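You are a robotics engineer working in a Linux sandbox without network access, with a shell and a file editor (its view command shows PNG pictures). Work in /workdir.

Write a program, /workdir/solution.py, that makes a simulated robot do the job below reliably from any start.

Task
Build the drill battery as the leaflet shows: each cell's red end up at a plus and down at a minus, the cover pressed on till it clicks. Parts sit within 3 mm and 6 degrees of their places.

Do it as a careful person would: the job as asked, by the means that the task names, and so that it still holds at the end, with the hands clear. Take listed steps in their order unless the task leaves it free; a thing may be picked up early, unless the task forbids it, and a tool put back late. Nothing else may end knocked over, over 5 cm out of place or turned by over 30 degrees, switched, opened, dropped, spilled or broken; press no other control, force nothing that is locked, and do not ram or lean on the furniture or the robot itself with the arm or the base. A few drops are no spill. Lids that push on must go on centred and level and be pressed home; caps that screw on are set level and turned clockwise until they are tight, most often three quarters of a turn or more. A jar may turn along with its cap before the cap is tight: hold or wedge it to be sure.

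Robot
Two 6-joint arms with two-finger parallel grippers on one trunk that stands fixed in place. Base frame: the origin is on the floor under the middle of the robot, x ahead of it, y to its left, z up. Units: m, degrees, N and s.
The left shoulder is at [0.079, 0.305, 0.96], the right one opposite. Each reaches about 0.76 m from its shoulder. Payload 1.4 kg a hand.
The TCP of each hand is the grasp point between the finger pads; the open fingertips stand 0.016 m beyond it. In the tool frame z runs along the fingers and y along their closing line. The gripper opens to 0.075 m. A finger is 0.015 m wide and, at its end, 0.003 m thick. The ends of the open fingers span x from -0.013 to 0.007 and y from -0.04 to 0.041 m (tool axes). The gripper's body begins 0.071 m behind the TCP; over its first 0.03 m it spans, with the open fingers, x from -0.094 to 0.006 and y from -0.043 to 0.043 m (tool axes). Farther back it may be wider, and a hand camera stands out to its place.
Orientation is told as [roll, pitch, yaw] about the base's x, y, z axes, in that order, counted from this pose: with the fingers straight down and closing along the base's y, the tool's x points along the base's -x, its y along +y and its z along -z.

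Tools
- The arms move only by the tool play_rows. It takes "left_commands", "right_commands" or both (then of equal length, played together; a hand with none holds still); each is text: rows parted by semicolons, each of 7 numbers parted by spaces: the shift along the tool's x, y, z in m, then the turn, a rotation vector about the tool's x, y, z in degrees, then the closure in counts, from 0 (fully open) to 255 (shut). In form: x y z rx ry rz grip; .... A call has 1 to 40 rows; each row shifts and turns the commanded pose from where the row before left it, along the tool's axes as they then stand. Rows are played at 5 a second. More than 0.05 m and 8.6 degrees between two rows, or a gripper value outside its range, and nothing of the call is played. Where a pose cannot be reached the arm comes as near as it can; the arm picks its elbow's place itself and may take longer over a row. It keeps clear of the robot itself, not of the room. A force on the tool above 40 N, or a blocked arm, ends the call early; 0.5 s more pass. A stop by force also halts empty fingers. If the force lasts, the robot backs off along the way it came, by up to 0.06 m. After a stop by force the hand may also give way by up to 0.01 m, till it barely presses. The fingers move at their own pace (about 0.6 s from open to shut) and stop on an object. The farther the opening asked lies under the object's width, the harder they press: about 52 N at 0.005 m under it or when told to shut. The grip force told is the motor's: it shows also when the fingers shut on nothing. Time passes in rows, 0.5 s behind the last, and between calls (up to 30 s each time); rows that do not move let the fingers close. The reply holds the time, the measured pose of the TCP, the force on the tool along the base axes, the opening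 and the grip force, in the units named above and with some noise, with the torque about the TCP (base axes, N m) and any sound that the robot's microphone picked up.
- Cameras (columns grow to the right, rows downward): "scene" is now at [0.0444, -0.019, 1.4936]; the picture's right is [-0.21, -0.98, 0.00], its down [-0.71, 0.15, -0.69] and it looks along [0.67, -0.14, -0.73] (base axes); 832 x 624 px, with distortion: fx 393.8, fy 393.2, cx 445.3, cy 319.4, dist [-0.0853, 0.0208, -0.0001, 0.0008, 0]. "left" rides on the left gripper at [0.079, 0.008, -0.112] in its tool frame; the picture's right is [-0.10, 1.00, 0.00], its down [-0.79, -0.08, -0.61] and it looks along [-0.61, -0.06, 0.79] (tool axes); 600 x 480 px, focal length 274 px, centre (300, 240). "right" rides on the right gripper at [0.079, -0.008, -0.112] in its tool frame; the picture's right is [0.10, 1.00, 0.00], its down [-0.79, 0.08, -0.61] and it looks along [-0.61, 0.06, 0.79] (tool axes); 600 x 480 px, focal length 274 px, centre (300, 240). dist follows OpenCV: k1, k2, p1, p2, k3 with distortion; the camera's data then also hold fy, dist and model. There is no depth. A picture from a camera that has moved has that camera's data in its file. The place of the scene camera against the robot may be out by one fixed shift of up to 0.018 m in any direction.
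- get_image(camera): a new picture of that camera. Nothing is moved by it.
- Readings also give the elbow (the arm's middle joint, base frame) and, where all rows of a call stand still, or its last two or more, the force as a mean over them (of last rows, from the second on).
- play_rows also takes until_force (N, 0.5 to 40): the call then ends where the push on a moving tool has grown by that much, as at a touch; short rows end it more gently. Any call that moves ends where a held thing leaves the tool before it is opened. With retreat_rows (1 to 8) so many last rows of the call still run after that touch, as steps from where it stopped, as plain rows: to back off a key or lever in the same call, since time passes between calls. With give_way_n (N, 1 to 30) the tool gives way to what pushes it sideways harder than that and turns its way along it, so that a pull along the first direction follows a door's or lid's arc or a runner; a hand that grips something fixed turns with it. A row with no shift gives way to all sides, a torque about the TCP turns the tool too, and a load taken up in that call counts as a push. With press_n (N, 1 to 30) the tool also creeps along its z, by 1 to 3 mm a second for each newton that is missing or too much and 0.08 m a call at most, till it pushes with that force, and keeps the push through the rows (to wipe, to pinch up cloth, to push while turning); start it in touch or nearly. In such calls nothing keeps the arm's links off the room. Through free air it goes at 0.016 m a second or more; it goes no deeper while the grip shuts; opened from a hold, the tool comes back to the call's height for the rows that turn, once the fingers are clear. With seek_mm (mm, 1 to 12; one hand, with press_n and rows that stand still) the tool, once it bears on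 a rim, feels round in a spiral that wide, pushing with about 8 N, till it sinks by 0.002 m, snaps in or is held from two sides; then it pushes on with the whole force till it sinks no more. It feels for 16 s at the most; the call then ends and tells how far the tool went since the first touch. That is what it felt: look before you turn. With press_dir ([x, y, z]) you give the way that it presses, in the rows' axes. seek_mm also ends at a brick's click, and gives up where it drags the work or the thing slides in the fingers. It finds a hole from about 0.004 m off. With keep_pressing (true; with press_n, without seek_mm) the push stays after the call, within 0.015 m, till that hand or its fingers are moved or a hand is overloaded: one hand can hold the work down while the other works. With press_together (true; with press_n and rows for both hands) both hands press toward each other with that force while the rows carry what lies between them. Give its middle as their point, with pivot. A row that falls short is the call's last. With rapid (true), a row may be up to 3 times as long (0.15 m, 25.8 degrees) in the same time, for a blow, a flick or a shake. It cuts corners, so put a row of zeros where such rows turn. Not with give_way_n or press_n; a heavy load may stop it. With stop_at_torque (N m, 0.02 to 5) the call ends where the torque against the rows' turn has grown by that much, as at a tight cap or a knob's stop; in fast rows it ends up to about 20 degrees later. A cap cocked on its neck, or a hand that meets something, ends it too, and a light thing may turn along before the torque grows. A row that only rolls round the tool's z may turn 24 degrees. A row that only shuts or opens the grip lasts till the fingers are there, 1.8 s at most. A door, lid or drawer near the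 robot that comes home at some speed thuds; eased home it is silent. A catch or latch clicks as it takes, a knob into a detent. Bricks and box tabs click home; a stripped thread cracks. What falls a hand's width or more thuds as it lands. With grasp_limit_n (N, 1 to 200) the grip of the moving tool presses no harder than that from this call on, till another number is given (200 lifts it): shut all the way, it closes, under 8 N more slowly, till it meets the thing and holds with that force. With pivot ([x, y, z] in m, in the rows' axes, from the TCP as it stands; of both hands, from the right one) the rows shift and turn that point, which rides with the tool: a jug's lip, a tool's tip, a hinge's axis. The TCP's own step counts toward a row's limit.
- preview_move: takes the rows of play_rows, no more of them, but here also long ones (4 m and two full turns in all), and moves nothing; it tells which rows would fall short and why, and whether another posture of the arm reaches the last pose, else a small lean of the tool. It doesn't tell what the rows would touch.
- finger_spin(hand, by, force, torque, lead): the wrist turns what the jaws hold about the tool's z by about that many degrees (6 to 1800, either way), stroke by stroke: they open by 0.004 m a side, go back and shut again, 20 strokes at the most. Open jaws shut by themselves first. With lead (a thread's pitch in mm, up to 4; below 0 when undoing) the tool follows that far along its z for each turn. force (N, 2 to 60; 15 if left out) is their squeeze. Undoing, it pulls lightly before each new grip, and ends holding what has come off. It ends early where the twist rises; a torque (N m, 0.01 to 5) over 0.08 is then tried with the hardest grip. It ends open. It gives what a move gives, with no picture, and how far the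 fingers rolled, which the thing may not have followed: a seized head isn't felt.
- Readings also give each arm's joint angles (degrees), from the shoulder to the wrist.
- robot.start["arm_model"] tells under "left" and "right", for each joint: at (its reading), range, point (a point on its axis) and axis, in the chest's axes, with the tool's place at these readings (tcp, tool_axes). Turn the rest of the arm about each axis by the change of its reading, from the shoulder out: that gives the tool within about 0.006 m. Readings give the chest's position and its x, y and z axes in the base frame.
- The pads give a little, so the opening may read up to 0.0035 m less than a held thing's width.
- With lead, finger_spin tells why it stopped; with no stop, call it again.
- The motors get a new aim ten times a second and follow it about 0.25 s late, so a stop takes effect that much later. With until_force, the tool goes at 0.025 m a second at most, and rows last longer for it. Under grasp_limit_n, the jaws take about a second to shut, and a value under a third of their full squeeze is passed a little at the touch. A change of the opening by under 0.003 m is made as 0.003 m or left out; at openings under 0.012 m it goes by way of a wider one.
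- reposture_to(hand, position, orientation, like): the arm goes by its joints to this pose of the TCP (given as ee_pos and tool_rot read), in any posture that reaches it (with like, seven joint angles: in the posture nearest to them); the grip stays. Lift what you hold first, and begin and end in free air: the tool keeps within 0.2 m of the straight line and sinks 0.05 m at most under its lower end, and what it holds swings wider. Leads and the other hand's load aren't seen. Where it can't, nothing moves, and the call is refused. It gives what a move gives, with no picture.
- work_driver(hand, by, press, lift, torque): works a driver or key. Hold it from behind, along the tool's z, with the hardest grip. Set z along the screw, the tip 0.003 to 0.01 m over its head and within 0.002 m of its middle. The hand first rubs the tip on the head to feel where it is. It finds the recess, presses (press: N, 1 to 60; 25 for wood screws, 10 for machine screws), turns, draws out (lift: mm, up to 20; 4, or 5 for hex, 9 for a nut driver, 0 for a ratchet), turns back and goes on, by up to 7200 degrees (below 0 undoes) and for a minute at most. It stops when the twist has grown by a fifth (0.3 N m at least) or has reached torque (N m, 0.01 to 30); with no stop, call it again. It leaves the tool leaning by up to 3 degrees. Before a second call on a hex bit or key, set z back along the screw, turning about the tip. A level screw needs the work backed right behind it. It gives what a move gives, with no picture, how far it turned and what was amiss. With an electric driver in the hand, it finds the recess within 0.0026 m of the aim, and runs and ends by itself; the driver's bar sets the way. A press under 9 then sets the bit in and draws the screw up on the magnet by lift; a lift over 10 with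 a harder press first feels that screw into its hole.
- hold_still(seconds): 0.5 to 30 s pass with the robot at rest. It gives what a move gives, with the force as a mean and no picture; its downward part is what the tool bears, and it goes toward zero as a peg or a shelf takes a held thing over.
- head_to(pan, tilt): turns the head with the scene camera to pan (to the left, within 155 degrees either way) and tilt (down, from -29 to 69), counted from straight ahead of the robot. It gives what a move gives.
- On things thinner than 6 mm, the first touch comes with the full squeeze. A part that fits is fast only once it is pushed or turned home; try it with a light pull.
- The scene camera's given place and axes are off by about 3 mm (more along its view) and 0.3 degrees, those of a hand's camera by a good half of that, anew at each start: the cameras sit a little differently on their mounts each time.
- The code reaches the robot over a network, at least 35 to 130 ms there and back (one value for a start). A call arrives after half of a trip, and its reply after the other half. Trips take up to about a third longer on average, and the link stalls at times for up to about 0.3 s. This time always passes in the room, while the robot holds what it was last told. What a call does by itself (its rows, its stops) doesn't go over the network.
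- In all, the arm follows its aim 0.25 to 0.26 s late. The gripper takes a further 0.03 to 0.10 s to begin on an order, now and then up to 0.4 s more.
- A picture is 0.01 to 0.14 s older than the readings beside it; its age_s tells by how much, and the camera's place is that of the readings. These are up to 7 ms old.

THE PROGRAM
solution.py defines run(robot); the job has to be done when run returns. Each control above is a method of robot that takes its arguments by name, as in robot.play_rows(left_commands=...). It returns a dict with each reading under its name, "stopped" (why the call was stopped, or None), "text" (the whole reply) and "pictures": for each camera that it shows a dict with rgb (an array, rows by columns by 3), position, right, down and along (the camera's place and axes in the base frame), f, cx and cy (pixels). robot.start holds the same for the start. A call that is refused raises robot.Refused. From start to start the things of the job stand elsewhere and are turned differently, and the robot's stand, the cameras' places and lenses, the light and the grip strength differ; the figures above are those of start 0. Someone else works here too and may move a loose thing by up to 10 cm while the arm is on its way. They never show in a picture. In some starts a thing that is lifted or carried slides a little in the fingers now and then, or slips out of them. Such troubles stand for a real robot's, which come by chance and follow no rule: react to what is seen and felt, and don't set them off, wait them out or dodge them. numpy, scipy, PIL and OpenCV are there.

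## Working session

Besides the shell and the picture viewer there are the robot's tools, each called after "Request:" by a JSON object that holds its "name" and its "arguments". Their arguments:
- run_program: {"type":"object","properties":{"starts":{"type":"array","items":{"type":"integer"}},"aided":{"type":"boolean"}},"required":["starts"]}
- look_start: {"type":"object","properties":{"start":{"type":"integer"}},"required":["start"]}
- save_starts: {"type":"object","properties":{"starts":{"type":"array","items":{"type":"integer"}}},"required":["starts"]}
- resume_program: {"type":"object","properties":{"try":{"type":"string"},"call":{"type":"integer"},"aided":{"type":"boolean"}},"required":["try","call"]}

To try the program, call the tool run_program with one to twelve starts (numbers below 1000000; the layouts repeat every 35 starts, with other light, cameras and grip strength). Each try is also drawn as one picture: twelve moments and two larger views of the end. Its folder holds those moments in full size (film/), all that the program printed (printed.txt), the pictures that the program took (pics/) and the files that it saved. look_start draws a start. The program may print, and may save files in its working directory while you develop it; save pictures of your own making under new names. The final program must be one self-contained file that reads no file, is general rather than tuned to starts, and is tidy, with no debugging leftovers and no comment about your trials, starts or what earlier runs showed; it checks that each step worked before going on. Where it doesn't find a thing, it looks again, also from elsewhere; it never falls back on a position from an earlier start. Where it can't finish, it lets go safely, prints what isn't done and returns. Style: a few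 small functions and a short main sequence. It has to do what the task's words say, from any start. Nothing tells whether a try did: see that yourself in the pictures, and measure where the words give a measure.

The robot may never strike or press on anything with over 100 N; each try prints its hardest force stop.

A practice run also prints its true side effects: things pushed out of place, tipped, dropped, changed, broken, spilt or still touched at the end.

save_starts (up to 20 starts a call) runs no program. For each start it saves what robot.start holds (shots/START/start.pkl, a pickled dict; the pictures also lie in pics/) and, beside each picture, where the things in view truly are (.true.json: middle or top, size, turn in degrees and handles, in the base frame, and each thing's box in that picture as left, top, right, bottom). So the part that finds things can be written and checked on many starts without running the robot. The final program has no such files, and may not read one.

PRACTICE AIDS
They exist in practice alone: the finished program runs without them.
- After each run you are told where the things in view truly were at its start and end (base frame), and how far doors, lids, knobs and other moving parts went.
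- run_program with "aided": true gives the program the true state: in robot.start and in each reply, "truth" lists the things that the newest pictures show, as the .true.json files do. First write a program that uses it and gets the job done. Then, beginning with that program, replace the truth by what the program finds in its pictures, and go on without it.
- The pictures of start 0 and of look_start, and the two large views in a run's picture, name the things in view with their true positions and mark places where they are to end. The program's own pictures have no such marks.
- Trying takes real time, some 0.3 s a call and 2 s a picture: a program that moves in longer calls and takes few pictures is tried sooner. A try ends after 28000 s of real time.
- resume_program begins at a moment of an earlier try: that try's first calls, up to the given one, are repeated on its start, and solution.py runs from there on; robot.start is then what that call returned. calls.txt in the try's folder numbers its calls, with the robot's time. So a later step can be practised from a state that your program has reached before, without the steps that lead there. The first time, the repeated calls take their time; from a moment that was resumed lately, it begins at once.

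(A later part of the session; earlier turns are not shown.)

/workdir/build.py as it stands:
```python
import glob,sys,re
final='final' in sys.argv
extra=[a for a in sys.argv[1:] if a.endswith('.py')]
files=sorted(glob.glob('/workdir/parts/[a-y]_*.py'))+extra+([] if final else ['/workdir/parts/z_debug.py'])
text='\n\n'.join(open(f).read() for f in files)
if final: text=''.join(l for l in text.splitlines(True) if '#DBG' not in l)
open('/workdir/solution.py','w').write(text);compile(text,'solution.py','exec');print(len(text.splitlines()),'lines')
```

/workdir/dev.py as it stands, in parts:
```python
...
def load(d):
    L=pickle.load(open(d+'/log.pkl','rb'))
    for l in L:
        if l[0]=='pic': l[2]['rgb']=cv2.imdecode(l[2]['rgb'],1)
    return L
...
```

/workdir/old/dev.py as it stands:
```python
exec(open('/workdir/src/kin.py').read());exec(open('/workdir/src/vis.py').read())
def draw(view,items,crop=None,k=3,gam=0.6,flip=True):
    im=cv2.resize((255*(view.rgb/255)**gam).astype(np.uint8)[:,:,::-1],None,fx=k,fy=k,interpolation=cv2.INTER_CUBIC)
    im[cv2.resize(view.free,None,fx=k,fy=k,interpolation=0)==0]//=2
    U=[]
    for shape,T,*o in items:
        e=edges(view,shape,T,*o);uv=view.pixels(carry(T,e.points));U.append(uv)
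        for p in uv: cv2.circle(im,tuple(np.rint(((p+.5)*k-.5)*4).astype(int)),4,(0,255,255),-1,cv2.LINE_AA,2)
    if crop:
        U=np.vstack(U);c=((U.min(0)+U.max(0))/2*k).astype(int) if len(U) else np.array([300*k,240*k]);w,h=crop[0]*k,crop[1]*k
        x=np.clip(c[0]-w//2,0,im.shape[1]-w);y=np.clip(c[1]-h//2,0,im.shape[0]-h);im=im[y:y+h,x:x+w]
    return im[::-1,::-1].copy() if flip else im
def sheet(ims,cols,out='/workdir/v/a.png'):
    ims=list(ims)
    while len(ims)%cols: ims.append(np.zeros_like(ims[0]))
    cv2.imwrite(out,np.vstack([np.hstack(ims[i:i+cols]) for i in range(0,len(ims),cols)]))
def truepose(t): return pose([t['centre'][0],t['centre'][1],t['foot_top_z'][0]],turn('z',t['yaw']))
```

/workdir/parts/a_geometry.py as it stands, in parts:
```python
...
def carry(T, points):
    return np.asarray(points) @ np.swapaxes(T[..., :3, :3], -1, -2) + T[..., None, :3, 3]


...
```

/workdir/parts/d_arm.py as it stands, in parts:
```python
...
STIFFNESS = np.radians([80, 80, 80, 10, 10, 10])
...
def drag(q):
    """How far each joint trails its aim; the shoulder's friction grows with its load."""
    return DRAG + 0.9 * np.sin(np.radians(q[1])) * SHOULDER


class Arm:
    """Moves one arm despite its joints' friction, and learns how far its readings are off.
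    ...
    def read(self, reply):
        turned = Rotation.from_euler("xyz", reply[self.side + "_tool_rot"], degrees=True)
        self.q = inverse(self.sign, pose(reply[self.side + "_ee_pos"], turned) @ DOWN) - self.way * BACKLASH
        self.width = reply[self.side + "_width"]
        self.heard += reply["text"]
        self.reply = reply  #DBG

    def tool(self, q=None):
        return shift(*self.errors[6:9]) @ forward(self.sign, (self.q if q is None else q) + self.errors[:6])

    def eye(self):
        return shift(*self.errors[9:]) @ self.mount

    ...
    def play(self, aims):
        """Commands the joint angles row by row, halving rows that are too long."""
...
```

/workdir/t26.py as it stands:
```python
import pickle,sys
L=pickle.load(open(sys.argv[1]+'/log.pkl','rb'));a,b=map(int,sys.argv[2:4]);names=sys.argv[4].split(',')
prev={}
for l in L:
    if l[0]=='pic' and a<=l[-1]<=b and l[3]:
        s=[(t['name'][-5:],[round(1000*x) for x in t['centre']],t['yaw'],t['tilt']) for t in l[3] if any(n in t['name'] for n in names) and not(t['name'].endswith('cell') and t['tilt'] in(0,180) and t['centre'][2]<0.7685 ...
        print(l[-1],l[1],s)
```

View /workdir/v/a.png

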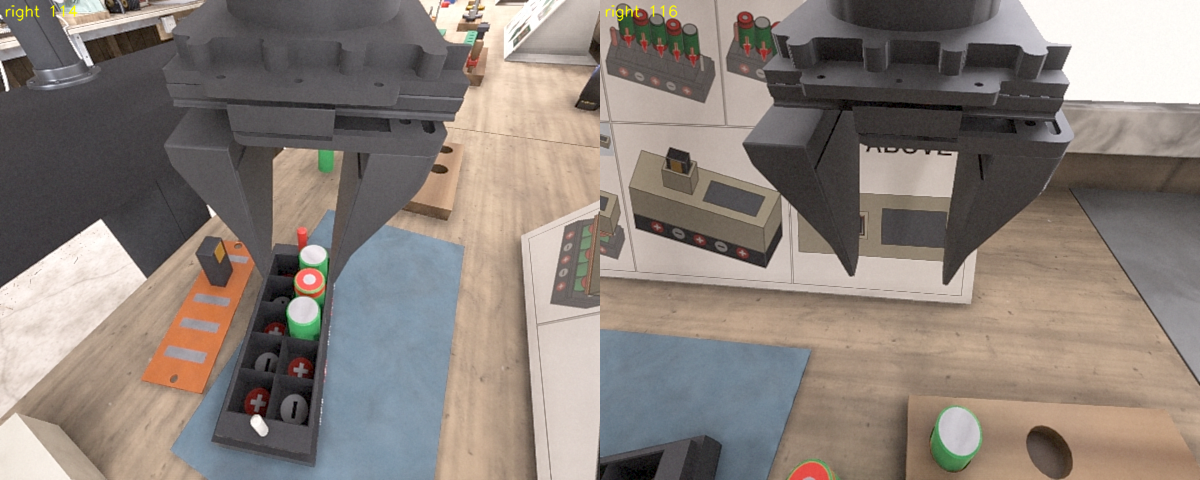

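```bash
cd /workdir && grep -n "survey\|SETBACK\|== take" runs/027_start84/notes.txt | head -20 | cut -c1-420; python t26.py runs/027_start84 0 125 cell,all | tail -4 | cut -c1-700
```

```text
6:[4 12] survey 0 [('case', [429.0, -83.0]), (' board', [278.0, -163.0]), ('cover', [270.0, -367.0]), ('eaflet', [528.0, -174.0]), ('mat', [401.0, -131.0]), (' block', [394.0, -422.0]), (' block', [401.0, 116.0]), ('end up', [647.0, 78.0]), ('end up', [482.0, -329.0]), ('d down', [424.0, -367.0]), ('d down', [368.0, -481.0]), ('d down', [374.0, 116.0]), ('d down', [374.0, 61.0]), ('d down', [364.0, -370.0]), ('end up
27:[18 60] survey 0 [('case', [428.0, -79.0]), (' board', [278.0, -159.0]), ('cover', [269.0, -361.0]), ('eaflet', [527.0, -174.0]), ('mat', [401.0, -129.0]), (' block', [392.0, -420.0]), (' block', [401.0, 119.0]), ('end up', [646.0, 80.0]), ('end up', [480.0, -327.0]), ('d down', [423.0, -364.0]), ('d down', [366.0, -477.0]), ('end up', [366.0, -423.0]), ('d down', [361.0, -368.0]), ('d down', [373.0, 64.0]), ('d d
28:[18 60] == take case right cost 0.8 0.005 tilt 10 [ 428.   -79.4  743.    -0.    -0.  -119.5] [ 361.4 -159.9  743.     0.     0.   -73.7]
45:[36 107] survey 2 [('case', [362.0, -164.0]), (' board', [280.0, -164.0]), ('cover', [271.0, -364.0]), ('eaflet', [530.0, -179.0]), ('mat', [404.0, -133.0]), (' block', [396.0, -424.0]), (' block', [403.0, 115.0]), ('end up', [647.0, 77.0]), ('d down', [374.0, 114.0]), ('end up', [484.0, -332.0]), ('d down', [374.0, 60.0]), ('end up', [323.0, 233.0]), ('d down', [425.0, -370.0]), ('end up', [284.0, 83.0]), ('d dow
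49:[38 117] survey 0 [('case', [362.0, -164.0]), (' board', [279.0, -164.0]), ('cover', [271.0, -369.0]), ('eaflet', [532.0, -176.0]), ('mat', [403.0, -132.0]), (' block', [395.0, -424.0]), (' block', [403.0, 117.0]), ('end up', [646.0, 77.0]), ('end up', [483.0, -331.0]), ('d down', [426.0, -369.0]), ('d down', [370.0, -482.0]), ('d down', [375.0, 116.0]), ('d down', [375.0, 60.0]), ('d down', [365.0, -372.0]), ('en
50:[38 117] == take cell with its red end down right cost 0.4 0.022 tilt 10 [ 369.7 -482.5  742.     0.     0.   -30. ] [ 360.3 -112.1  762.8    0.     0.   -29.6]
79:[66 164] == take cell with its red end up right cost 0.5 0.022 tilt 5 [ 367.  -427.1  742.    -0.    -0.   -30. ] [ 367.9 -134.2  763.1   -0.1   -0.3  106.5]
105:[89 200] == take cell with its red end down right cost 0.5 0.022 tilt 5 [ 365.2 -371.9  742.    -0.    -0.   -15. ] [ 376.2 -162.   762.5   -0.5    1.2  107. ]
134:[114 241] == take cell with its red end up right cost 0.6 0.022 tilt 10 [ 483.1 -331.3  742.    -0.     0.     0. ] [ 385.4 -187.   763.3   -0.4   -0.   -72.7]
138:[116 248] SETBACK the cell with its red end up is not where it was
143:[121 258] survey 0 [('case', [362.0, -164.0]), (' board', [278.0, -163.0]), ('cover', [270.0, -367.0]), ('eaflet', [528.0, -178.0]), ('mat', [403.0, -131.0]), (' block', [394.0, -424.0]), (' block', [403.0, 116.0]), ('end up', [647.0, 78.0]), ('d down', [424.0, -368.0]), ('end up', [392.0, -297.0]), ('d down', [374.0, 117.0]), ('d down', [373.0, 61.0]), ('end up', [324.0, 236.0]), ('end up', [284.0, 86.0])]
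144:[121 258] == take cell with its red end up right cost 0.6 0.022 tilt 5 [ 392. -297.  742.    0.    0.  -45.] [ 380.4 -184.7  762.8    0.     0.   105.4]
173:[148 308] == take cell with its red end down right cost 0.9 0.022 tilt 5 [ 424.4 -367.7  742.    -0.    -0.   -60. ] [ 392.  -205.6  762.6   -0.8    0.6  108. ]
199:[171 347] == take cell with its red end up right cost 1.1 0.022 tilt 25 [283.9  85.8 742.   -0.    0.   60. ] [ 337.8 -122.9  763.1    0.1   -0.1   47.7]
225:[193 382] == take cell with its red end down right cost 1.3 0.022 tilt 20 [372.9  61.1 742.   -0.    0.   45. ] [ 344.  -143.4  763.     0.1   -0.7   62.1]
254:[219 425] == take cell with its red end up left cost 1.7 0.022 tilt 25 [323.6 235.6 742.   -0.   -0.  -15. ] [ 351.8 -167.3  763.     0.5   -0.3  -42.9]
287:[259 488] == take cell with its red end down right cost 1.4 0.022 tilt 25 [373.9 117.2 742.   -0.    0.   60. ] [ 355.  -189.5  762.6   -0.1   -0.1   59.9]
314:[283 542] == take cell with its red end up left cost 2.8 0.022 tilt 50 [646.8  77.5 742.   -0.   -0.  -45. ] [ 367.3 -215.3  762.2    0.4   -0.2  -27.7]
341:[308 592] == take link board right cost 0.5 0.021 tilt 5 [ 278.3 -163.1  740.     0.     0.   -75.9] [ 358.4 -162.9  788.8    0.     0.4  -73.3]
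366:[331 635] == take cover right cost 0.8 0.032 tilt 0 [ 270.1 -367.2  740.    -0.    -0.   -93.7] [ 363.8 -163.4  763.7    0.2   -0.4  -73.3]
114 right [(' cell', [291, 100, 761], -24.0, 0), (' cell', [375, 130, 765], 90.0, 180), (' cell', [375, 75, 765], 90.0, 180), (' cell', [328, 249, 761], 71.0, 0), (' cell', [651, 94, 761], -45.0, 0), (' cell', [377, -143, 768], -142.0, 180), (' cell', [370, -119, 768], -128.0, 0), (' cell', [362, -95, 768], 96.0, 180), (' cell', [427, -348, 765], 93.0, 180), (' cell', [488, -312, 761], -7.0, 0), ('block', [400, -404, 748], -87.0, 0), ('block', [405, 130, 748], -90.0, 0)]
116 right [(' cell', [291, 100, 761], -24.0, 0), (' cell', [375, 130, 765], 90.0, 180), (' cell', [375, 75, 765], 90.0, 180), (' cell', [328, 249, 761], 71.0, 0), (' cell', [651, 94, 761], -45.0, 0), (' cell', [377, -143, 768], -142.0, 180), (' cell', [370, -119, 768], -128.0, 0), (' cell', [362, -95, 768], 96.0, 180), (' cell', [427, -348, 765], 93.0, 180), (' cell', [399, -280, 761], -4.0, 0), ('block', [400, -404, 748], -87.0, 0), ('stone', [340, 625, 748], -90.0, 0)]
121 scene [(' cell', [291, 100, 761], -24.0, 0), (' cell', [375, 130, 765], 90.0, 180), (' cell', [375, 75, 765], 90.0, 180), (' cell', [328, 249, 761], 71.0, 0), (' cell', [651, 94, 761], -45.0, 0), (' cell', [377, -143, 768], -142.0, 180), (' cell', [370, -119, 768], -128.0, 0), (' cell', [362, -95, 768], 96.0, 180), (' cell', [427, -348, 765], 93.0, 180), (' cell', [399, -280, 761], -4.0, 0), ('stone', [340, 625, 748], -90.0, 0), ('block', [400, -404, 748], -87.0, 0)]
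124 right [(' cell', [291, 100, 761], -24.0, 0), (' cell', [375, 130, 765], 90.0, 180), (' cell', [375, 75, 765], 90.0, 180), (' cell', [328, 249, 761], 71.0, 0), (' cell', [651, 94, 761], -45.0, 0), (' cell', [377, -143, 768], -142.0, 180), (' cell', [370, -119, 768], -128.0, 0), (' cell', [362, -95, 768], 96.0, 180), (' cell', [427, -348, 765], 93.0, 180), (' cell', [399, -280, 761], -4.0, 0), ('block', [400, -404, 748], -87.0, 0), ('stone', [340, 625, 748], -90.0, 0)]
```

```bash
cd /workdir && for d in runs/02[3-7]_*; do echo "== $d"; grep -E "== take cover|edge 0.008|push|click" $d/notes.txt | cut -c1-150 | tail -12; done | grep -v "== take" | head -120
```

```text
== runs/023_start1
== runs/023_start11
[387 650] edge 0.008 OK [-0.4 -0.3  0.8  0.8 -0.2 -0.1] [2.2, 1.2, 4.9]
[388 653] push 16 [ 0.6 -0.3  0.5  0.6 -0.1  0.2] [-0.7, -0.6, 0.9] [-0.2, -0.18, -0.04]
== runs/023_start13
[492 918] edge 0.008 OK [ 0.4  0.2  1.   0.5  0.9 -0. ] [1.9, -0.1, 5.3]
[493 921] push 16 [ 0.5  0.4 -0.2  0.4  0.7  0. ] [-6.3, 2.3, -1.5] [-0.03, -0.62, 0.16]
== runs/023_start18
== runs/023_start19
[758 1620] edge 0.008 OK [-0.5  0.5  2.2  0.2  1.3  0.2] [1.9, 0.8, 6.3]
[759 1623] push 16 [-1.   0.  -0.7  0.1  1.5  0.3] [1.8, 0.8, -1.9] [0.14, -0.54, 0.09]
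== runs/023_start6
[533 1063] edge 0.008 OK [-2.2 -0.3  2.2 -1.  -0.4  0. ] [0.5, 1.3, 6.7]
[534 1066] push 16 [-2.7  0.8  1.7 -0.8 -0.3 -0.1] [-3.9, -3.8, 0.6] [0.33, -0.14, -0.04]
== runs/024_start35
[361 630] edge 0.008 OK [-0.3 -0.3  1.8  1.3  0.7  0.2] [0.2, 0.9, 5.5]
[362 633] push 16 [0.5 1.1 0.1 1.4 0.6 0.2] [-2.6, -1.5, -1.2] [0.19, -0.3, 0.01]
== runs/024_start37
[355 626] push 16 [ 2.5  0.1  2.8 -4.6 -0.6  0.6] [-2.4, -1.5, -0.2] [-0.03, 0.12, -0.04]
[356 629] push 24 [ 2.4 -1.5  1.5 -4.8 -0.3  0.7] [1.2, 0.2, 0.4] [-0.03, 0.22, -0.02]
[357 632] push 31 [ 1.6 -2.7 -1.1 -5.1  0.2  0.7] [-0.3, -0.3, 5.1] [-0.19, 0.29, -0.08]
== runs/024_start39
[329 559] edge 0.008 OK [-0.9  0.6  1.5 -0.3 -0.2 -0.3] [-0.7, -1.1, 5.1]
[330 561] push 16 [-0.   0.8  1.  -0.2 -0.3 -0.4] [-2.8, -2.2, -1.9] [0.13, 0.11, 0.05]
== runs/024_start42
[363 617] edge 0.008 OK [-0.7  1.2  1.2 -0.4  0.  -0. ] [0.1, 0.8, 5.2]
[364 620] push 16 [-0.1  1.4  0.6 -0.3  0.  -0. ] [-3.0, -1.6, -0.8] [0.23, -0.24, 0.06]
== runs/024_start43
[341 565] edge 0.008 OK [ 0.4  0.2  1.3 -1.  -0.1 -0.1] [0.5, 0.5, 5.3]
[342 567] push 16 [ 0.4  0.7  0.8 -0.7 -0.1 -0. ] [-2.8, -1.1, -0.1] [-0.05, -0.28, -0.05]
== runs/024_start47
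[356 559] edge 0.008 OK [-0.9  0.7  2.2 -0.4  1.2  0. ] [0.4, 0.0, 5.3]
[357 562] push 16 [-1.3  1.7  1.4 -0.4  1.2  0.2] [-3.8, -2.0, 0.0] [-0.01, -0.37, -0.06]
[358 565] push 24 [-2.2  0.9 -0.4 -0.5  1.3  0.2] [-6.2, -1.1, -1.1] [0.03, -0.7, -0.13]
== runs/025_start40
[634 1541] edge 0.008 OK [-1.2  0.1  1.4 -0.7 -0.1  0.1] [1.5, 0.6, 6.8]
[635 1543] push 16 [-0.8  0.8  0.7 -0.5  0.1  0.1] [-1.7, -2.2, 0.6] [0.38, -0.23, -0.04]
== runs/025_start44
[521 989] edge 0.008 OK [-0.8  0.1  1.1 -1.   0.1  0.1] [0.1, -0.2, 4.2]
[522 993] push 16 [ 0.8  0.6  0.5 -0.6 -0.1 -0.1] [-1.5, -1.7, -0.8] [0.12, -0.28, -0.02]
== runs/025_start49
== runs/025_start50
[592 1258] push 16 [-3.1  2.   0.2 -0.8  1.3 -0.7] [-0.3, 0.9, -0.6] [0.26, 0.33, 0.04]
== runs/025_start51
[498 945] edge 0.008 OK [ 0.3 -0.1  0.9 -0.7  0.1  0.1] [0.3, 0.0, 3.7]
[499 948] push 16 [ 2.3 -0.3  0.7 -0.6 -0.1  0.1] [-1.8, -0.5, -0.9] [0.08, -0.37, -0.05]
== runs/025_start53
== runs/026_start75
== runs/026_start82
[636 1569] edge 0.008 OK [ 0.3 -0.3  1.4 -0.   0.4  0.1] [2.5, 0.8, 7.0]
[637 1572] push 16 [ 0.3  0.6  0.6 -0.   0.3  0.4] [-3.4, -0.3, -0.2] [0.03, -0.62, -0.13]
== runs/026_start84
== runs/026_start85
[583 1332] edge 0.008 OK [-0.3  0.5  1.8  0.2  1.3  0.1] [0.4, 0.3, 4.7]
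[584 1335] push 16 [0.2 0.3 1.  0.2 1.2 0. ] [-1.9, -0.4, 1.3] [0.39, -0.35, 0.02]
[585 1338] push 24 [-0.8  1.4 -0.7  0.3  1.3  0.1] [-3.9, -3.6, -0.9] [0.41, -0.54, 0.09]
== runs/026_start87
[694 1524] push 16 [ 2.2 -0.7  0.7  1.4 -0.4 -0.4] [-0.1, 0.4, -0.2] [-0.07, 0.35, 0.02]
== runs/026_start88
[410 786] edge 0.008 OK [-0.  -0.7  2.7  0.3  1.2 -0.2] [-0.9, 1.0, 4.8]
[411 789] push 16 [ 1.   0.4  2.2  0.4  0.9 -0.2] [-2.8, 3.4, 0.3] [-0.28, -0.36, 0.03]
[412 792] push 24 [ 0.4  0.7  0.4  0.4  0.9 -0.1] [-2.3, 2.8, -1.4] [-0.41, -0.47, -0.02]
== runs/027_start70
[387 677] edge 0.008 OK [-0.5 -0.9  2.3  1.2  0.7 -0.1] [0.3, 0.3, 5.6]
[388 680] push 16 [-0.1 -0.4  0.7  1.2  0.5 -0.2] [-1.5, 0.5, 0.4] [0.27, -0.31, -0.04]
== runs/027_start71
[334 571] edge 0.008 OK [0.3 0.9 0.9 0.9 0.9 0.1] [-0.1, 0.6, 4.7]
[335 574] push 16 [-0.2  0.4 -0.1  0.8  0.8 -0.1] [-3.9, -3.9, -0.5] [0.36, -0.42, 0.03]
== runs/027_start72
[347 595] edge 0.008 OK [-0.1  0.1  1.  -0.  -0.1 -0. ] [0.4, 0.8, 4.8]
[348 597] push 16 [ 0.8 -0.5  1.6 -0.2 -0.3 -0.1] [-3.3, -0.5, 0.8] [0.02, -0.11, 0.03]
[349 601] push 24 [ 0.9 -0.3  0.8 -0.2 -0.3 -0.1] [1.0, 1.6, 1.4] [-0.15, -0.12, -0.02]
== runs/027_start73
[393 658] edge 0.008 OK [-0.4 -0.3  3.4  0.3  1.5 -0.1] [2.2, 0.7, 6.6]
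[394 661] push 16 [-0.9 -1.2  2.4  0.4  1.4 -0.3] [-2.5, -0.9, -0.4] [0.32, -0.24, 0.07]
[395 664] push 24 [-1.4 -1.1  1.2  0.6  1.4 -0.4] [-3.8, -2.2, -0.8] [0.38, -0.49, 0.11]
== runs/027_start74
[389 701] edge 0.008 OK [ 0.1 -0.1  1.4 -0.8  0.4 -0.3] [-0.3, -0.1, 5.3]
[390 704] push 16 [ 2.  -0.5  0.4 -0.7  0.2 -0.3] [-0.4, -0.2, 0.1] [0.19, -0.42, 0.02]
== runs/027_start76
[358 612] edge 0.008 OK [ 0.3  0.1  1.2 -1.1  0.1 -0.1] [0.9, 1.2, 6.2]
[359 615] push 16 [-0.7  0.3  0.8 -0.9 -0.  -0. ] [-2.6, -1.3, -0.9] [0.11, -0.26, -0.04]
== runs/027_start77
[382 712] edge 0.008 OK [-0.4  0.6  1.3 -0.2  0.2  0. ] [0.7, 0.2, 5.0]
[383 715] push 16 [ 0.8  0.5  0.6  0.   0.2 -0. ] [0.1, 1.2, 0.2] [-0.04, -0.31, -0.05]
== runs/027_start78
[444 1000] edge 0.008 OK [-1.4 -0.6  1.7 -1.3 -0.2  0. ] [0.9, 0.9, 6.0]
[445 1003] push 16 [-1.3 -0.5  0.7 -1.2 -0.2 -0.1] [0.4, -0.4, -1.0] [0.24, -0.28, -0.06]
== runs/027_start84
[355 675] edge 0.008 BLOCKED [-0.3 -1.3  6.8 -1.2  0.1  0.3] [1.6, 0.5, 9.0]
[357 689] push 16 [ 1.6 -0.1  0.1 -0.9  0.8 -0.2] [1.2, 0.9, 0.5] [-0.24, -0.12, 0.04]
== runs/027_start85
[331 570] edge 0.008 OK [ 0.9  0.5  1.9  0.3 -1.   0.1] [1.8, -1.0, 6.0]
[332 573] push 16 [ 0.3 -0.2  1.8  0.1 -0.9  0.2] [-1.9, 1.2, 1.2] [-0.25, -0.2, -0.08]
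[333 575] push 24 [-0.2 -0.5  1.7 -0.  -0.8  0.3] [2.4, -2.0, 0.6] [-0.22, -0.12, -0.06]
[334 578] push 31 [-0.3 -0.5  2.9  0.1 -0.9  0.3] [-4.0, 3.3, -1.7] [-0.07, -0.13, 0.03]
[335 580] push 36 [-1.1  1.8  0.7  0.3 -0.7  0.3] [0.2, -0.6, 4.2] [-0.03, 0.0, 0.0]
[335 580] SETBACK the cover does not click
[455 878] edge 0.008 OK [ 0.   0.8  0.9  0.2 -0.2 -0.3] [2.7, -0.8, 4.1]
[456 880] push 16 [-0.2 -0.9  0.4 -0.1 -0.  -0.2] [-1.9, 1.1, -0.8] [-0.32, -0.48, -0.03]
```

```bash
cd /workdir && cat x_seek.py | head -50; cat parts/z_debug.py; sed -n 325,340p runs/027_start85/calls.txt | cut -c1-200; awk -F'[][ ]' '$2>=305 && $2<=345' runs/027_start85/notes.txt | cut -c1-200; python t26.py runs/027_start85 320 345 case,cover,board
```

```text
def run(robot):
    def show(tag, r):
        t = robot.get_image(camera="left")["truth"]
        print(tag, r["left_ee_pos"], r["left_tool_rot"], r["left_contact_force"], r["stopped"], [l for l in r["text"].split("\n") if not l.startswith(("left_", "right_", "chest", "head"))])
        print("   ", [(x["name"][-4:], x["centre"], x["yaw"], x["tilt"]) for x in t if x["name"] == "battery case" or (x["name"] == "battery cell" and abs(x["centre"][0] - 0.51) < 0.015 and abs(x["centre"][1] + 0.148) < 0.015)])
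    r = robot.hold_still(seconds=0.5)
    show("start", r)
    R = Rotation.from_euler("xyz", r["left_tool_rot"], degrees=True).as_matrix() @ DOWN[:3, :3]
    r = robot.play_rows(left_commands="0 0 0 0 0 0 255;0 0 0 0 0 0 255", press_n=8, seek_mm=4, press_dir=list(-R[2]))
    show("seek", r)
import pickle as _pickle
_LOG=[];_TXT=[]
np.set_printoptions(precision=2,suppress=True,linewidth=200)
def mm(T):
    t=twist(T);return np.r_[t[:3]*1000,np.degrees(t[3:])].round(1)
_ROBOT=[None,0,0.]
def note(*a):
    with open('notes.txt','a') as f: print('[%d %.0f]'%(_ROBOT[1],_ROBOT[2]),*a,file=f)
def trace(kind,arm,*a):
    r=arm.reply
    if kind=='play':
        _LOG.append((kind,arm.side,arm.q.copy(),a[0].copy(),r[arm.side+'_contact_force'],r[arm.side+'_wrist_torque'],r.get(arm.side+'_mean force'),_ROBOT[1]))
        extra=[l for l in r['text'].split('\n') if not l.startswith(("clock","left_","right_","chest","head ","left joints","right joints"))]
        if extra or r['stopped']: note('TEXT',r['stopped'],extra)
    else: _LOG.append((kind,arm.side,arm.bias.copy(),*a,_ROBOT[1]))
def _plain(x):
    if isinstance(x,Kind): return x.name
    if isinstance(x,Thing): return dict(kind=x.kind.name,pose=x.pose,parts=_plain(x.parts))
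    if isinstance(x,Arm): return dict(side=x.side,q=x.q.copy(),aim=x.aim.copy(),errors=x.errors.copy(),mount=x.mount,width=x.width,bias=x.bias.copy())
    if isinstance(x,(tuple,list)): return [_plain(y) for y in x]
    return x.copy() if isinstance(x,np.ndarray) else x
def keep(*a): _LOG.append((*_plain(a),_ROBOT[1]))
class _Spy:
    def __init__(s,r): s.r=r;s.start=r.start;s.Refused=r.Refused;s.truth=r.start.get('truth')
    def __getattr__(s,n):
        def call(**k):
            _ROBOT[1]+=1
            r=getattr(s.r,n)(**k);_ROBOT[2]=r.get('clock',_ROBOT[2])
            if n=='get_image':
                s.truth=r.get('truth');p=dict(r['pictures'][k['camera']])
                _LOG.append(('pic',k['camera'],p,s.truth,_ROBOT[1]))
            return r
        return call
_run=run
def run(robot):
    _ROBOT[0]=_Spy(robot)
    try: _run(_ROBOT[0])
    finally:
        for k,l in enumerate(_LOG):
            if l[0]=='pic': l[2]['rgb']=cv2.imencode('.png',np.ascontiguousarray(l[2]['rgb']))[1]
        _pickle.dump(_LOG,open('log.pkl','wb'))
325 564.0 s play_rows
326 565.0 s play_rows
327 565.9 s play_rows
328 566.0 s get_image
329 567.5 s play_rows
330 568.6 s play_rows
331 569.8 s play_rows
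332 572.6 s play_rows
333 575.4 s play_rows
334 578.1 s play_rows
335 580.2 s play_rows
336 581.0 s reposture_to
337 582.5 s play_rows
338 591.1 s play_rows
339 592.7 s play_rows
340 594.1 s head_to
[305 540] held cover 0.71 [ 0. -0.  0.  0. -0.  0.]
[305 540] rough 0.85
[305 540] sight case 0.54 [-1.4 -1.  -0.4  0.3  0.2  0.6]
[305 540] travel left arch 0 gap 0.011 [  43.   39.   67.   73.   90. -106.]
[307 544] held cover 0.76 [ 0.   0.1  0.   0.1  0.  -0. ]
[307 544] sight case 0.57 [ 0.9 -0.5 -0.9 -0.  -0.  -0.1]
[309 548] held cover 0.82 [ 0. -0. -0. -0.  0.  0.]
[309 548] sight case 0.61 [ 0.3  0.7 -0.  -0.   0.   0. ]
[309 548] aim [ 0.3  0.1  0.   0.  -0.2 -0.2]
[311 551] edge 0.0394 OK [ 2.   0.1 29.1  0.1 -0.4 -0.2] [-0.6, 0.8, 3.5]
[312 551] held cover 0.85 [0. 0. 0. 0. 0. 0.]
[312 551] sight case 0.67 [ 0.9 -0.3  0.1  0.   0.   0. ]
[312 551] aim [ 3.1  0.9 -2.3  0.3 -1.1 -0.2]
[314 553] held cover 0.86 [ 0. -0. -0. -0. -0.  0.]
[314 553] sight case 0.67 [ 0.  -1.   0.3  0.   0.   0.2]
[314 553] aim [ 2.8  0.7 -3.2  0.3 -1.  -0.2]
[316 556] edge 0.0264 OK [ 1.8  1.5 16.6  0.2 -0.7 -0.3] [0.2, -0.5, 2.8]
[317 556] held cover 0.87 [ 0.  0. -0.  0. -0. -0.]
[317 556] sight case 0.63 [ 0.3  1.  -0.3  0.   0.  -0.1]
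[317 556] aim [ 3.5  1.   4.   0.4 -1.4 -0.2]
[324 562] held cover 0.85 [ 0.   0.   0.   0.  -0.1 -0. ]
[324 562] sight case 0.62 [-0.7  0.2  0.6  0.   0.  -0.1]
[324 562] aim [ 2.   0.6 -1.3  0.2 -1.3  0.1]
[328 566] held cover 0.84 [0. 0. 0. 0. 0. 0.]
[328 566] sight case 0.63 [-0.1  0.4 -0.1  0.   0.   0. ]
[328 566] aim [ 2.   0.5 -1.5  0.3 -1.3  0.1]
[331 570] edge 0.008 OK [ 0.9  0.5  1.9  0.3 -1.   0.1] [1.8, -1.0, 6.0]
[332 573] push 16 [ 0.3 -0.2  1.8  0.1 -0.9  0.2] [-1.9, 1.2, 1.2] [-0.25, -0.2, -0.08]
[333 575] push 24 [-0.2 -0.5  1.7 -0.  -0.8  0.3] [2.4, -2.0, 0.6] [-0.22, -0.12, -0.06]
[334 578] push 31 [-0.3 -0.5  2.9  0.1 -0.9  0.3] [-4.0, 3.3, -1.7] [-0.07, -0.13, 0.03]
[335 580] TEXT stopped in row 8 (left hand): the arm was blocked; the commanded pose is now the measured one ['stops so far: 1', 'stopped in row 8 (left hand): the arm was blocked; the commanded pose 
[335 580] push 36 [-1.1  1.8  0.7  0.3 -0.7  0.3] [0.2, -0.6, 4.2] [-0.03, 0.0, 0.0]
[335 580] SETBACK the cover does not click
[337 582] TEXT None ['stops so far: 1']
[337 582] travel left arch 30 gap -0.002 [-50.  -5. 103.  72.  90.   0.]
[338 591] TEXT None ['stops so far: 1']
[339 593] TEXT None ['stops so far: 1']
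[341 594] chart case 0.85 [404.8  63.8 743.    0.    0.  124.2]
[341 594] survey 0 [('case', [405.0, 64.0]), ('eaflet', [517.0, 21.0]), ('mat', [403.0, -1.0]), (' block', [411.0, -232.0]), (' block', [399.0, 245.0])]
[342 604] travel left arch 0 gap 0.021 [  48.   36.   70.   73.   90. -101.]
[343 612] TEXT None ['stops so far: 1']
[344 614] TEXT None ['stops so far: 1']
[345 614] held cover 0.76 [ 0.  -0.   0.   0.  -0.1  0. ]
[345 614] rough 0.89
[345 614] sight case 0.50 [-3.8 -1.9  0.6 -0.3 -0.1 -0.6]
[345 614] travel left arch 0 gap 0.011 [  43.   39.   67.   73.   91. -106.]
324 left [(' case', [408, 52, 771], 123.0, 0), ('board', [409, 51, 815], 123.0, 0), ('cover', [409, 51, 807], 123.0, 1)]
328 left [(' case', [408, 52, 771], 123.0, 0), ('board', [409, 51, 815], 123.0, 0), ('cover', [409, 51, 807], 123.0, 1)]
341 scene [(' case', [409, 51, 771], 124.0, 0), ('board', [409, 50, 815], 124.0, 0), ('cover', [242, 470, 973], -38.0, 8)]
345 left [(' case', [409, 51, 771], 124.0, 0), ('board', [409, 50, 815], 124.0, 0), ('cover', [373, 31, 890], 124.0, 2)]
```

```bash
cd /workdir && python - <<'EOF'
from dev import *
L=pickle.load(open('runs/027_start85/log.pkl','rb'))
for l in L:
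    if l[0] in('play','follow') and 328<=l[-1]<=336: print(l[0],l[-1],*[np.round(x,2) for x in l[2:6]])
    if l[0] in ('held','sight') and l[-1]==328: print(l[0],[type(x) for x in l],l[2])
h=[l for l in L if l[0]=='held' and l[-1]==328][0]
f=[l for l in L if l[0]=='follow' and l[-1]==331][0]
p=[l for l in L if l[0]=='play' and l[-1]==331][0]
s=[l for l in L if l[0]=='sight' and l[-1]==328][0]
pickle.dump(dict(arm=h[2],found=h[4][0],bias=f[2],way=f[5],aim=p[3]),open('/workdir/v/res85.pkl','wb'))
EOF
cat > x_push.py <<'EOF'
def run(robot):
    import pickle
    d = pickle.load(open('/workdir/v/res85.pkl', 'rb'))
    robot.start["pictures"] = robot.get_image(camera="left")["pictures"]
    arm = Arm(robot, "left")
    arm.errors, arm.mount, arm.bias, arm.way, arm.aim, arm.closure = d['arm']['errors'], d['arm']['mount'], d['bias'], np.sign(d['way']), d['aim'], 255
    arm.read(robot.start)
    arm.held = arm.eye() @ d['found']
    def show(tag):
        t = robot.get_image(camera="left")["truth"]
        print(tag, "snap" in arm.heard, arm.reply["left_contact_force"], arm.reply["left_wrist_torque"], [(x["name"][-5:], x["centre"], x["yaw"], x["tilt"]) for x in t if x["name"][-5:] in (" case", "cover", "board")])
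    show("start")
    for force, x in ((16, 0), (24, 0), (24, 0.02), (24, -0.02), (31, 0.02), (31, -0.02)):
        heights = (arm.tool(arm.q + np.eye(7, 6, -1) * 0.1) @ [*carry(arm.held, [(x, 0, 0.02)])[0], 1])[:, 2]
        offset = force * (heights[0] - heights[1:]) / np.radians(0.1) / STIFFNESS
        arm.way, rest = np.sign(offset), arm.q + arm.bias
        aim = rest + offset + np.clip(offset, -drag(arm.q), drag(arm.q))
        print("offset", offset.round(1))
        arm.play([*np.linspace(arm.aim, aim, 6)[1:], aim, aim])
        print(" q moved", (arm.q + arm.bias - rest).round(2))
        show("pushing %d %.2f" % (force, x))
        arm.play(list(np.linspace(aim, rest, 4)))
        show("eased")
        if "snap" in arm.heard:
            break
EOF
python build.py x_push.py
```

```text
held [<class 'str'>, <class 'dict'>, <class 'dict'>, <class 'numpy.ndarray'>, <class 'list'>, <class 'list'>, <class 'numpy.ndarray'>, <class 'int'>] {'side': 'left', 'q': array([  43.3067,   42.5197,   77.834 ,   58.8189,   90.401 , -105.8204]), 'aim': array([  43.4   ,   42.8137,   77.9065,   57.1742,   90.8414, -105.6391]), 'errors': array([-0.5745,  0.8156,  0.5062,  0.0864, -0.7073,  2.0811,  0.0008,  0.0139,  0.0036,  0.0002, -0.0017, -0.0005]), 'mount': array([[-0.0971, -0.7871, -0.6091,  0.079 ],
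       [ 0.9953, -0.078 , -0.0579,  0.0077],
       [-0.0019, -0.6118,  0.791 , -0.1125],
       [ 0.    ,  0.    ,  0.    ,  1.    ]]), 'width': 0.0313, 'bias': array([-0.0345, -0.2042, -0.2823, -0.0241,  0.111 , -0.0515])}
sight [<class 'str'>, <class 'dict'>, <class 'dict'>, <class 'numpy.ndarray'>, <class 'list'>, <class 'list'>, <class 'numpy.ndarray'>, <class 'int'>] {'side': 'left', 'q': array([  43.3067,   42.5197,   77.834 ,   58.8189,   90.401 , -105.8204]), 'aim': array([  43.4   ,   42.8137,   77.9065,   57.1742,   90.8414, -105.6391]), 'errors': array([-0.5745,  0.8156,  0.5062,  0.0864, -0.7073,  2.0811,  0.0008,  0.0139,  0.0036,  0.0002, -0.0017, -0.0005]), 'mount': array([[-0.0971, -0.7871, -0.6091,  0.079 ],
       [ 0.9953, -0.078 , -0.0579,  0.0077],
       [-0.0019, -0.6118,  0.791 , -0.1125],
       [ 0.    ,  0.    ,  0.    ,  1.    ]]), 'width': 0.0313, 'bias': array([-0.0345, -0.2042, -0.2823, -0.0241,  0.111 , -0.0515])}
play 329 [  43.25   42.53   77.84   58.8    90.4  -105.88] [  43.45   42.83   77.88   57.19   90.84 -105.59] [ 2.  -1.2  1.2] [ 0.09  0.13 -0.02]
follow 329 [-0.03 -0.2  -0.28 -0.02  0.11 -0.05] [  43.31   42.52   77.83   58.82   90.4  -105.82] [  43.31   42.52   77.83   58.54   90.4  -105.82] [ 0.  0.  0. -1.  0.  0.]
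play 330 [  43.27   43.21   78.02   58.48   90.34 -105.85] [  43.39   44.8    77.89   58.38   90.84 -105.65] [-4.3  4.1  1.2] [0.07 0.05 0.02]
follow 330 [-0.03 -0.2  -0.28 -0.02  0.11 -0.05] [  43.25   42.53   77.84   58.8    90.4  -105.88] [  43.25   43.29   77.84   58.8    90.4  -105.88] [ 0.  1.  0. -0.  0.  0.]
play 331 [  43.3    43.52   78.37   57.72   90.32 -105.82] [  43.41   45.35   79.61   55.74   90.78 -105.62] [ 1.8 -1.   6. ] [-0.07  0.15 -0.02]
follow 331 [-0.03 -0.2  -0.28 -0.02  0.11 -0.05] [  43.27   43.21   78.02   58.48   90.34 -105.85] [  43.27   43.83   78.79   57.09   90.34 -105.85] [ 0.  1.  1. -1.  0.  0.]
play 332 [  43.31   43.49   78.48   57.45   90.48 -105.72] [  43.27   43.32   78.09   57.69   90.43 -105.87] [-1.9  1.2  1.2] [-0.25 -0.2  -0.08]
play 333 [  43.32   43.5    78.49   57.31   90.55 -105.6 ] [  43.27   43.29   78.19   57.43   90.59 -105.77] [ 2.4 -2.   0.6] [-0.22 -0.12 -0.06]
play 334 [  43.29   43.57   78.07   57.78   90.48 -105.64] [  43.29   43.29   78.21   57.29   90.66 -105.66] [-4.   3.3 -1.7] [-0.07 -0.13  0.03]
play 335 [  43.48   43.62   78.45   57.21   90.24 -105.44] [  43.48   43.62   78.45   57.21   90.24 -105.44] [ 0.2 -0.6  4.2] [-0.03  0.    0.  ]
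1555 lines
```

Request:
{"name": "resume_program", "arguments": {"try": "027_start85", "call": 331, "aided": true}}

```text
start 85: the program ran to its end; ended at 587 s after 22 calls; force stops 0; side effects: bp cover is still touched; picture: runs/028_start85/film.png
truly, at the start (base frame, m): battery case middle [0.409, 0.051, 0.771], turned 124.0 degrees; battery cell middle [0.274, 0.321, 0.761], turned 57.0 degrees; battery cell middle [0.375, 0.23, 0.765], turned 90.0 degrees; battery cell middle [0.375, 0.175, 0.765], turned 90.0 degrees; battery cell middle [0.327, 0.344, 0.761], turned -27.0 degrees; battery cell middle [0.539, 0.307, 0.761], turned -80.0 degrees; battery cell middle [0.383, -0.191, 0.765], turned 92.0 degrees; battery cell middle [0.385, -0.246, 0.765], turned 92.0 degrees; battery cell middle [0.386, -0.301, 0.765], turned 92.0 degrees; battery cell middle [0.443, -0.189, 0.765], turned 92.0 degrees; link board middle [0.254, 0.098, 0.765], turned -86.0 degrees; battery cover middle [0.287, -0.139, 0.77], turned -78.0 degrees; cell block middle [0.415, -0.245, 0.748], turned -88.0 degrees; cell block middle [0.405, 0.23, 0.748], turned -90.0 degrees; hand crank middle [0.44, 0.661, 0.79], turned 90.0 degrees; small grindstone middle [0.34, 0.725, 0.748], turned -90.0 degrees
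truly, at the end (base frame, m): battery case middle [0.41, 0.05, 0.771], turned 124.0 degrees; link board middle [0.41, 0.05, 0.815], turned 123.0 degrees; battery cover middle [0.41, 0.05, 0.797], turned 124.0 degrees; leaflet middle [0.621, 0.016, 0.873], turned -86.0 degrees; cell block middle [0.405, 0.23, 0.748], turned -90.0 degrees; punch box middle [0.18, -0.59, 0.748], turned -4.0 degrees; cell block middle [0.415, -0.245, 0.748], turned -88.0 degrees; brown mailer left inner wall middle [0.198, -0.692, 0.741], turned to -0.0 degrees (shut 90.0, open 0.0); brown mailer left wall top middle [0.198, -0.724, 0.741], turned to -0.0 degrees (shut 90.0, open 0.0); brown mailer left outer wall middle [0.198, -0.757, 0.741], turned to -0.0 degrees (shut 90.0, open 0.0); brown mailer left back ear middle [0.274, -0.769, 0.741], turned to 0.0 degrees (shut 90.0, open 0.0); brown mailer left front ear middle [0.123, -0.769, 0.741], turned to -0.0 degrees (shut 90.0, open 0.0); brown mailer left lid wing middle [0.35, -0.777, 0.741], turned to 0.0 degrees (shut 90.0, open 0.0)
truly, parts that move: brown mailer left front ear turns from 90 (shut) to 0 (open) degrees: -0 at the start, -0 to -0 on the way, -0 at the end; brown mailer left inner wall turns from 90 (shut) to 0 (open) degrees: -0 at the start, -0 to -0 on the way, -0 at the end; brown mailer left wall top turns from 90 (shut) to 0 (open) degrees: -0 at the start, -0 to -0 on the way, -0 at the end; brown mailer left outer wall turns from 90 (shut) to 0 (open) degrees: -0 at the start, -0 to -0 on the way, -0 at the end; brown mailer left back ear turns from 90 (shut) to 0 (open) degrees: 0 at the start, 0 to 0 on the way, 0 at the end; brown mailer left lid wing turns from 90 (shut) to 0 (open) degrees: 0 at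 the start, 0 to 0 on the way, 0 at the end
start False [0.9, -1.0, 5.6] [-0.03, 0.11, -0.05] [(' case', [0.408, 0.052, 0.771], 123.0, 0), ('board', [0.409, 0.051, 0.815], 123.0, 0), ('cover', [0.409, 0.051, 0.798], 123.0, 1)]
offset [ 0.   4.6  2.5 -1.7 -4.5 -0.1]
 q moved [ 0.07  0.14  0.42 -0.53 -0.4   0.05]
pushing 16 0.00 False [-4.1, 3.8, 18.5] [-0.14, -0.39, -0.09] [(' case', [0.409, 0.052, 0.771], 123.0, 0), ('board', [0.409, 0.051, 0.815], 123.0, 0), ('cover', [0.409, 0.051, 0.797], 123.0, 1)]
eased False [-2.4, 2.7, 0.6] [-0.31, -0.13, -0.1] [(' case', [0.409, 0.051, 0.771], 123.0, 0), ('board', [0.409, 0.051, 0.815], 123.0, 0), ('cover', [0.409, 0.051, 0.798], 123.0, 1)]
offset [ 0.   7.   3.8 -2.5 -6.8 -0.1]
 q moved [ 0.1   0.4   0.49 -0.6  -0.65  0.  ]
pushing 24 0.00 False [-4.2, 5.0, 25.5] [-0.22, -0.44, -0.18] [(' case', [0.409, 0.051, 0.771], 123.0, 0), ('board', [0.409, 0.051, 0.815], 123.0, 0), ('cover', [0.409, 0.051, 0.797], 123.0, 1)]
eased False [1.4, 0.2, 0.5] [-0.25, -0.08, -0.07] [(' case', [0.409, 0.051, 0.771], 123.0, 0), ('board', [0.409, 0.051, 0.815], 123.0, 0), ('cover', [0.41, 0.05, 0.797], 123.0, 1)]
offset [ 0.   6.6  3.4 -5.1 -7.4 -0.1]
 q moved [-0.09  0.26  0.82 -0.8  -0.65  0.01]
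pushing 24 0.02 False [-0.9, -0.1, 25.7] [0.07, -0.09, -0.09] [(' case', [0.409, 0.051, 0.771], 123.0, 0), ('board', [0.409, 0.051, 0.815], 123.0, 0), ('cover', [0.41, 0.05, 0.797], 123.0, 1)]
eased False [-2.9, 2.4, -1.2] [-0.21, -0.12, -0.04] [(' case', [0.409, 0.051, 0.771], 124.0, 0), ('board', [0.41, 0.05, 0.815], 123.0, 0), ('cover', [0.41, 0.05, 0.798], 124.0, 1)]
offset [ 0.   7.3  4.1  0.2 -6.1 -0.1]
 q moved [ 0.04  0.6   0.59 -0.38 -0.68 -0.05]
pushing 24 -0.02 False [0.3, 0.1, 26.2] [-0.38, -0.48, -0.08] [(' case', [0.409, 0.051, 0.771], 124.0, 0), ('board', [0.41, 0.05, 0.815], 123.0, 0), ('cover', [0.41, 0.05, 0.797], 124.0, 1)]
eased False [-2.2, 1.2, 1.2] [-0.22, -0.12, 0.02] [(' case', [0.409, 0.051, 0.771], 124.0, 0), ('board', [0.41, 0.05, 0.815], 123.0, 0), ('cover', [0.41, 0.05, 0.797], 124.0, 1)]
offset [ 0.   8.6  4.5 -6.4 -9.6 -0.1]
 q moved [ 0.14  1.02  0.76 -0.65 -0.75  0.14]
pushing 31 0.02 False [-1.2, 0.5, 32.9] [0.08, -0.28, -0.17] [(' case', [0.409, 0.051, 0.771], 124.0, 0), ('board', [0.41, 0.05, 0.815], 123.0, 0), ('cover', [0.41, 0.05, 0.797], 124.0, 1)]
eased True [-5.5, 5.3, -1.6] [-0.37, -0.42, -0.06] [(' case', [0.41, 0.05, 0.771], 124.0, 0), ('board', [0.41, 0.05, 0.815], 123.0, 0), ('cover', [0.41, 0.05, 0.797], 124.0, 1)]
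```

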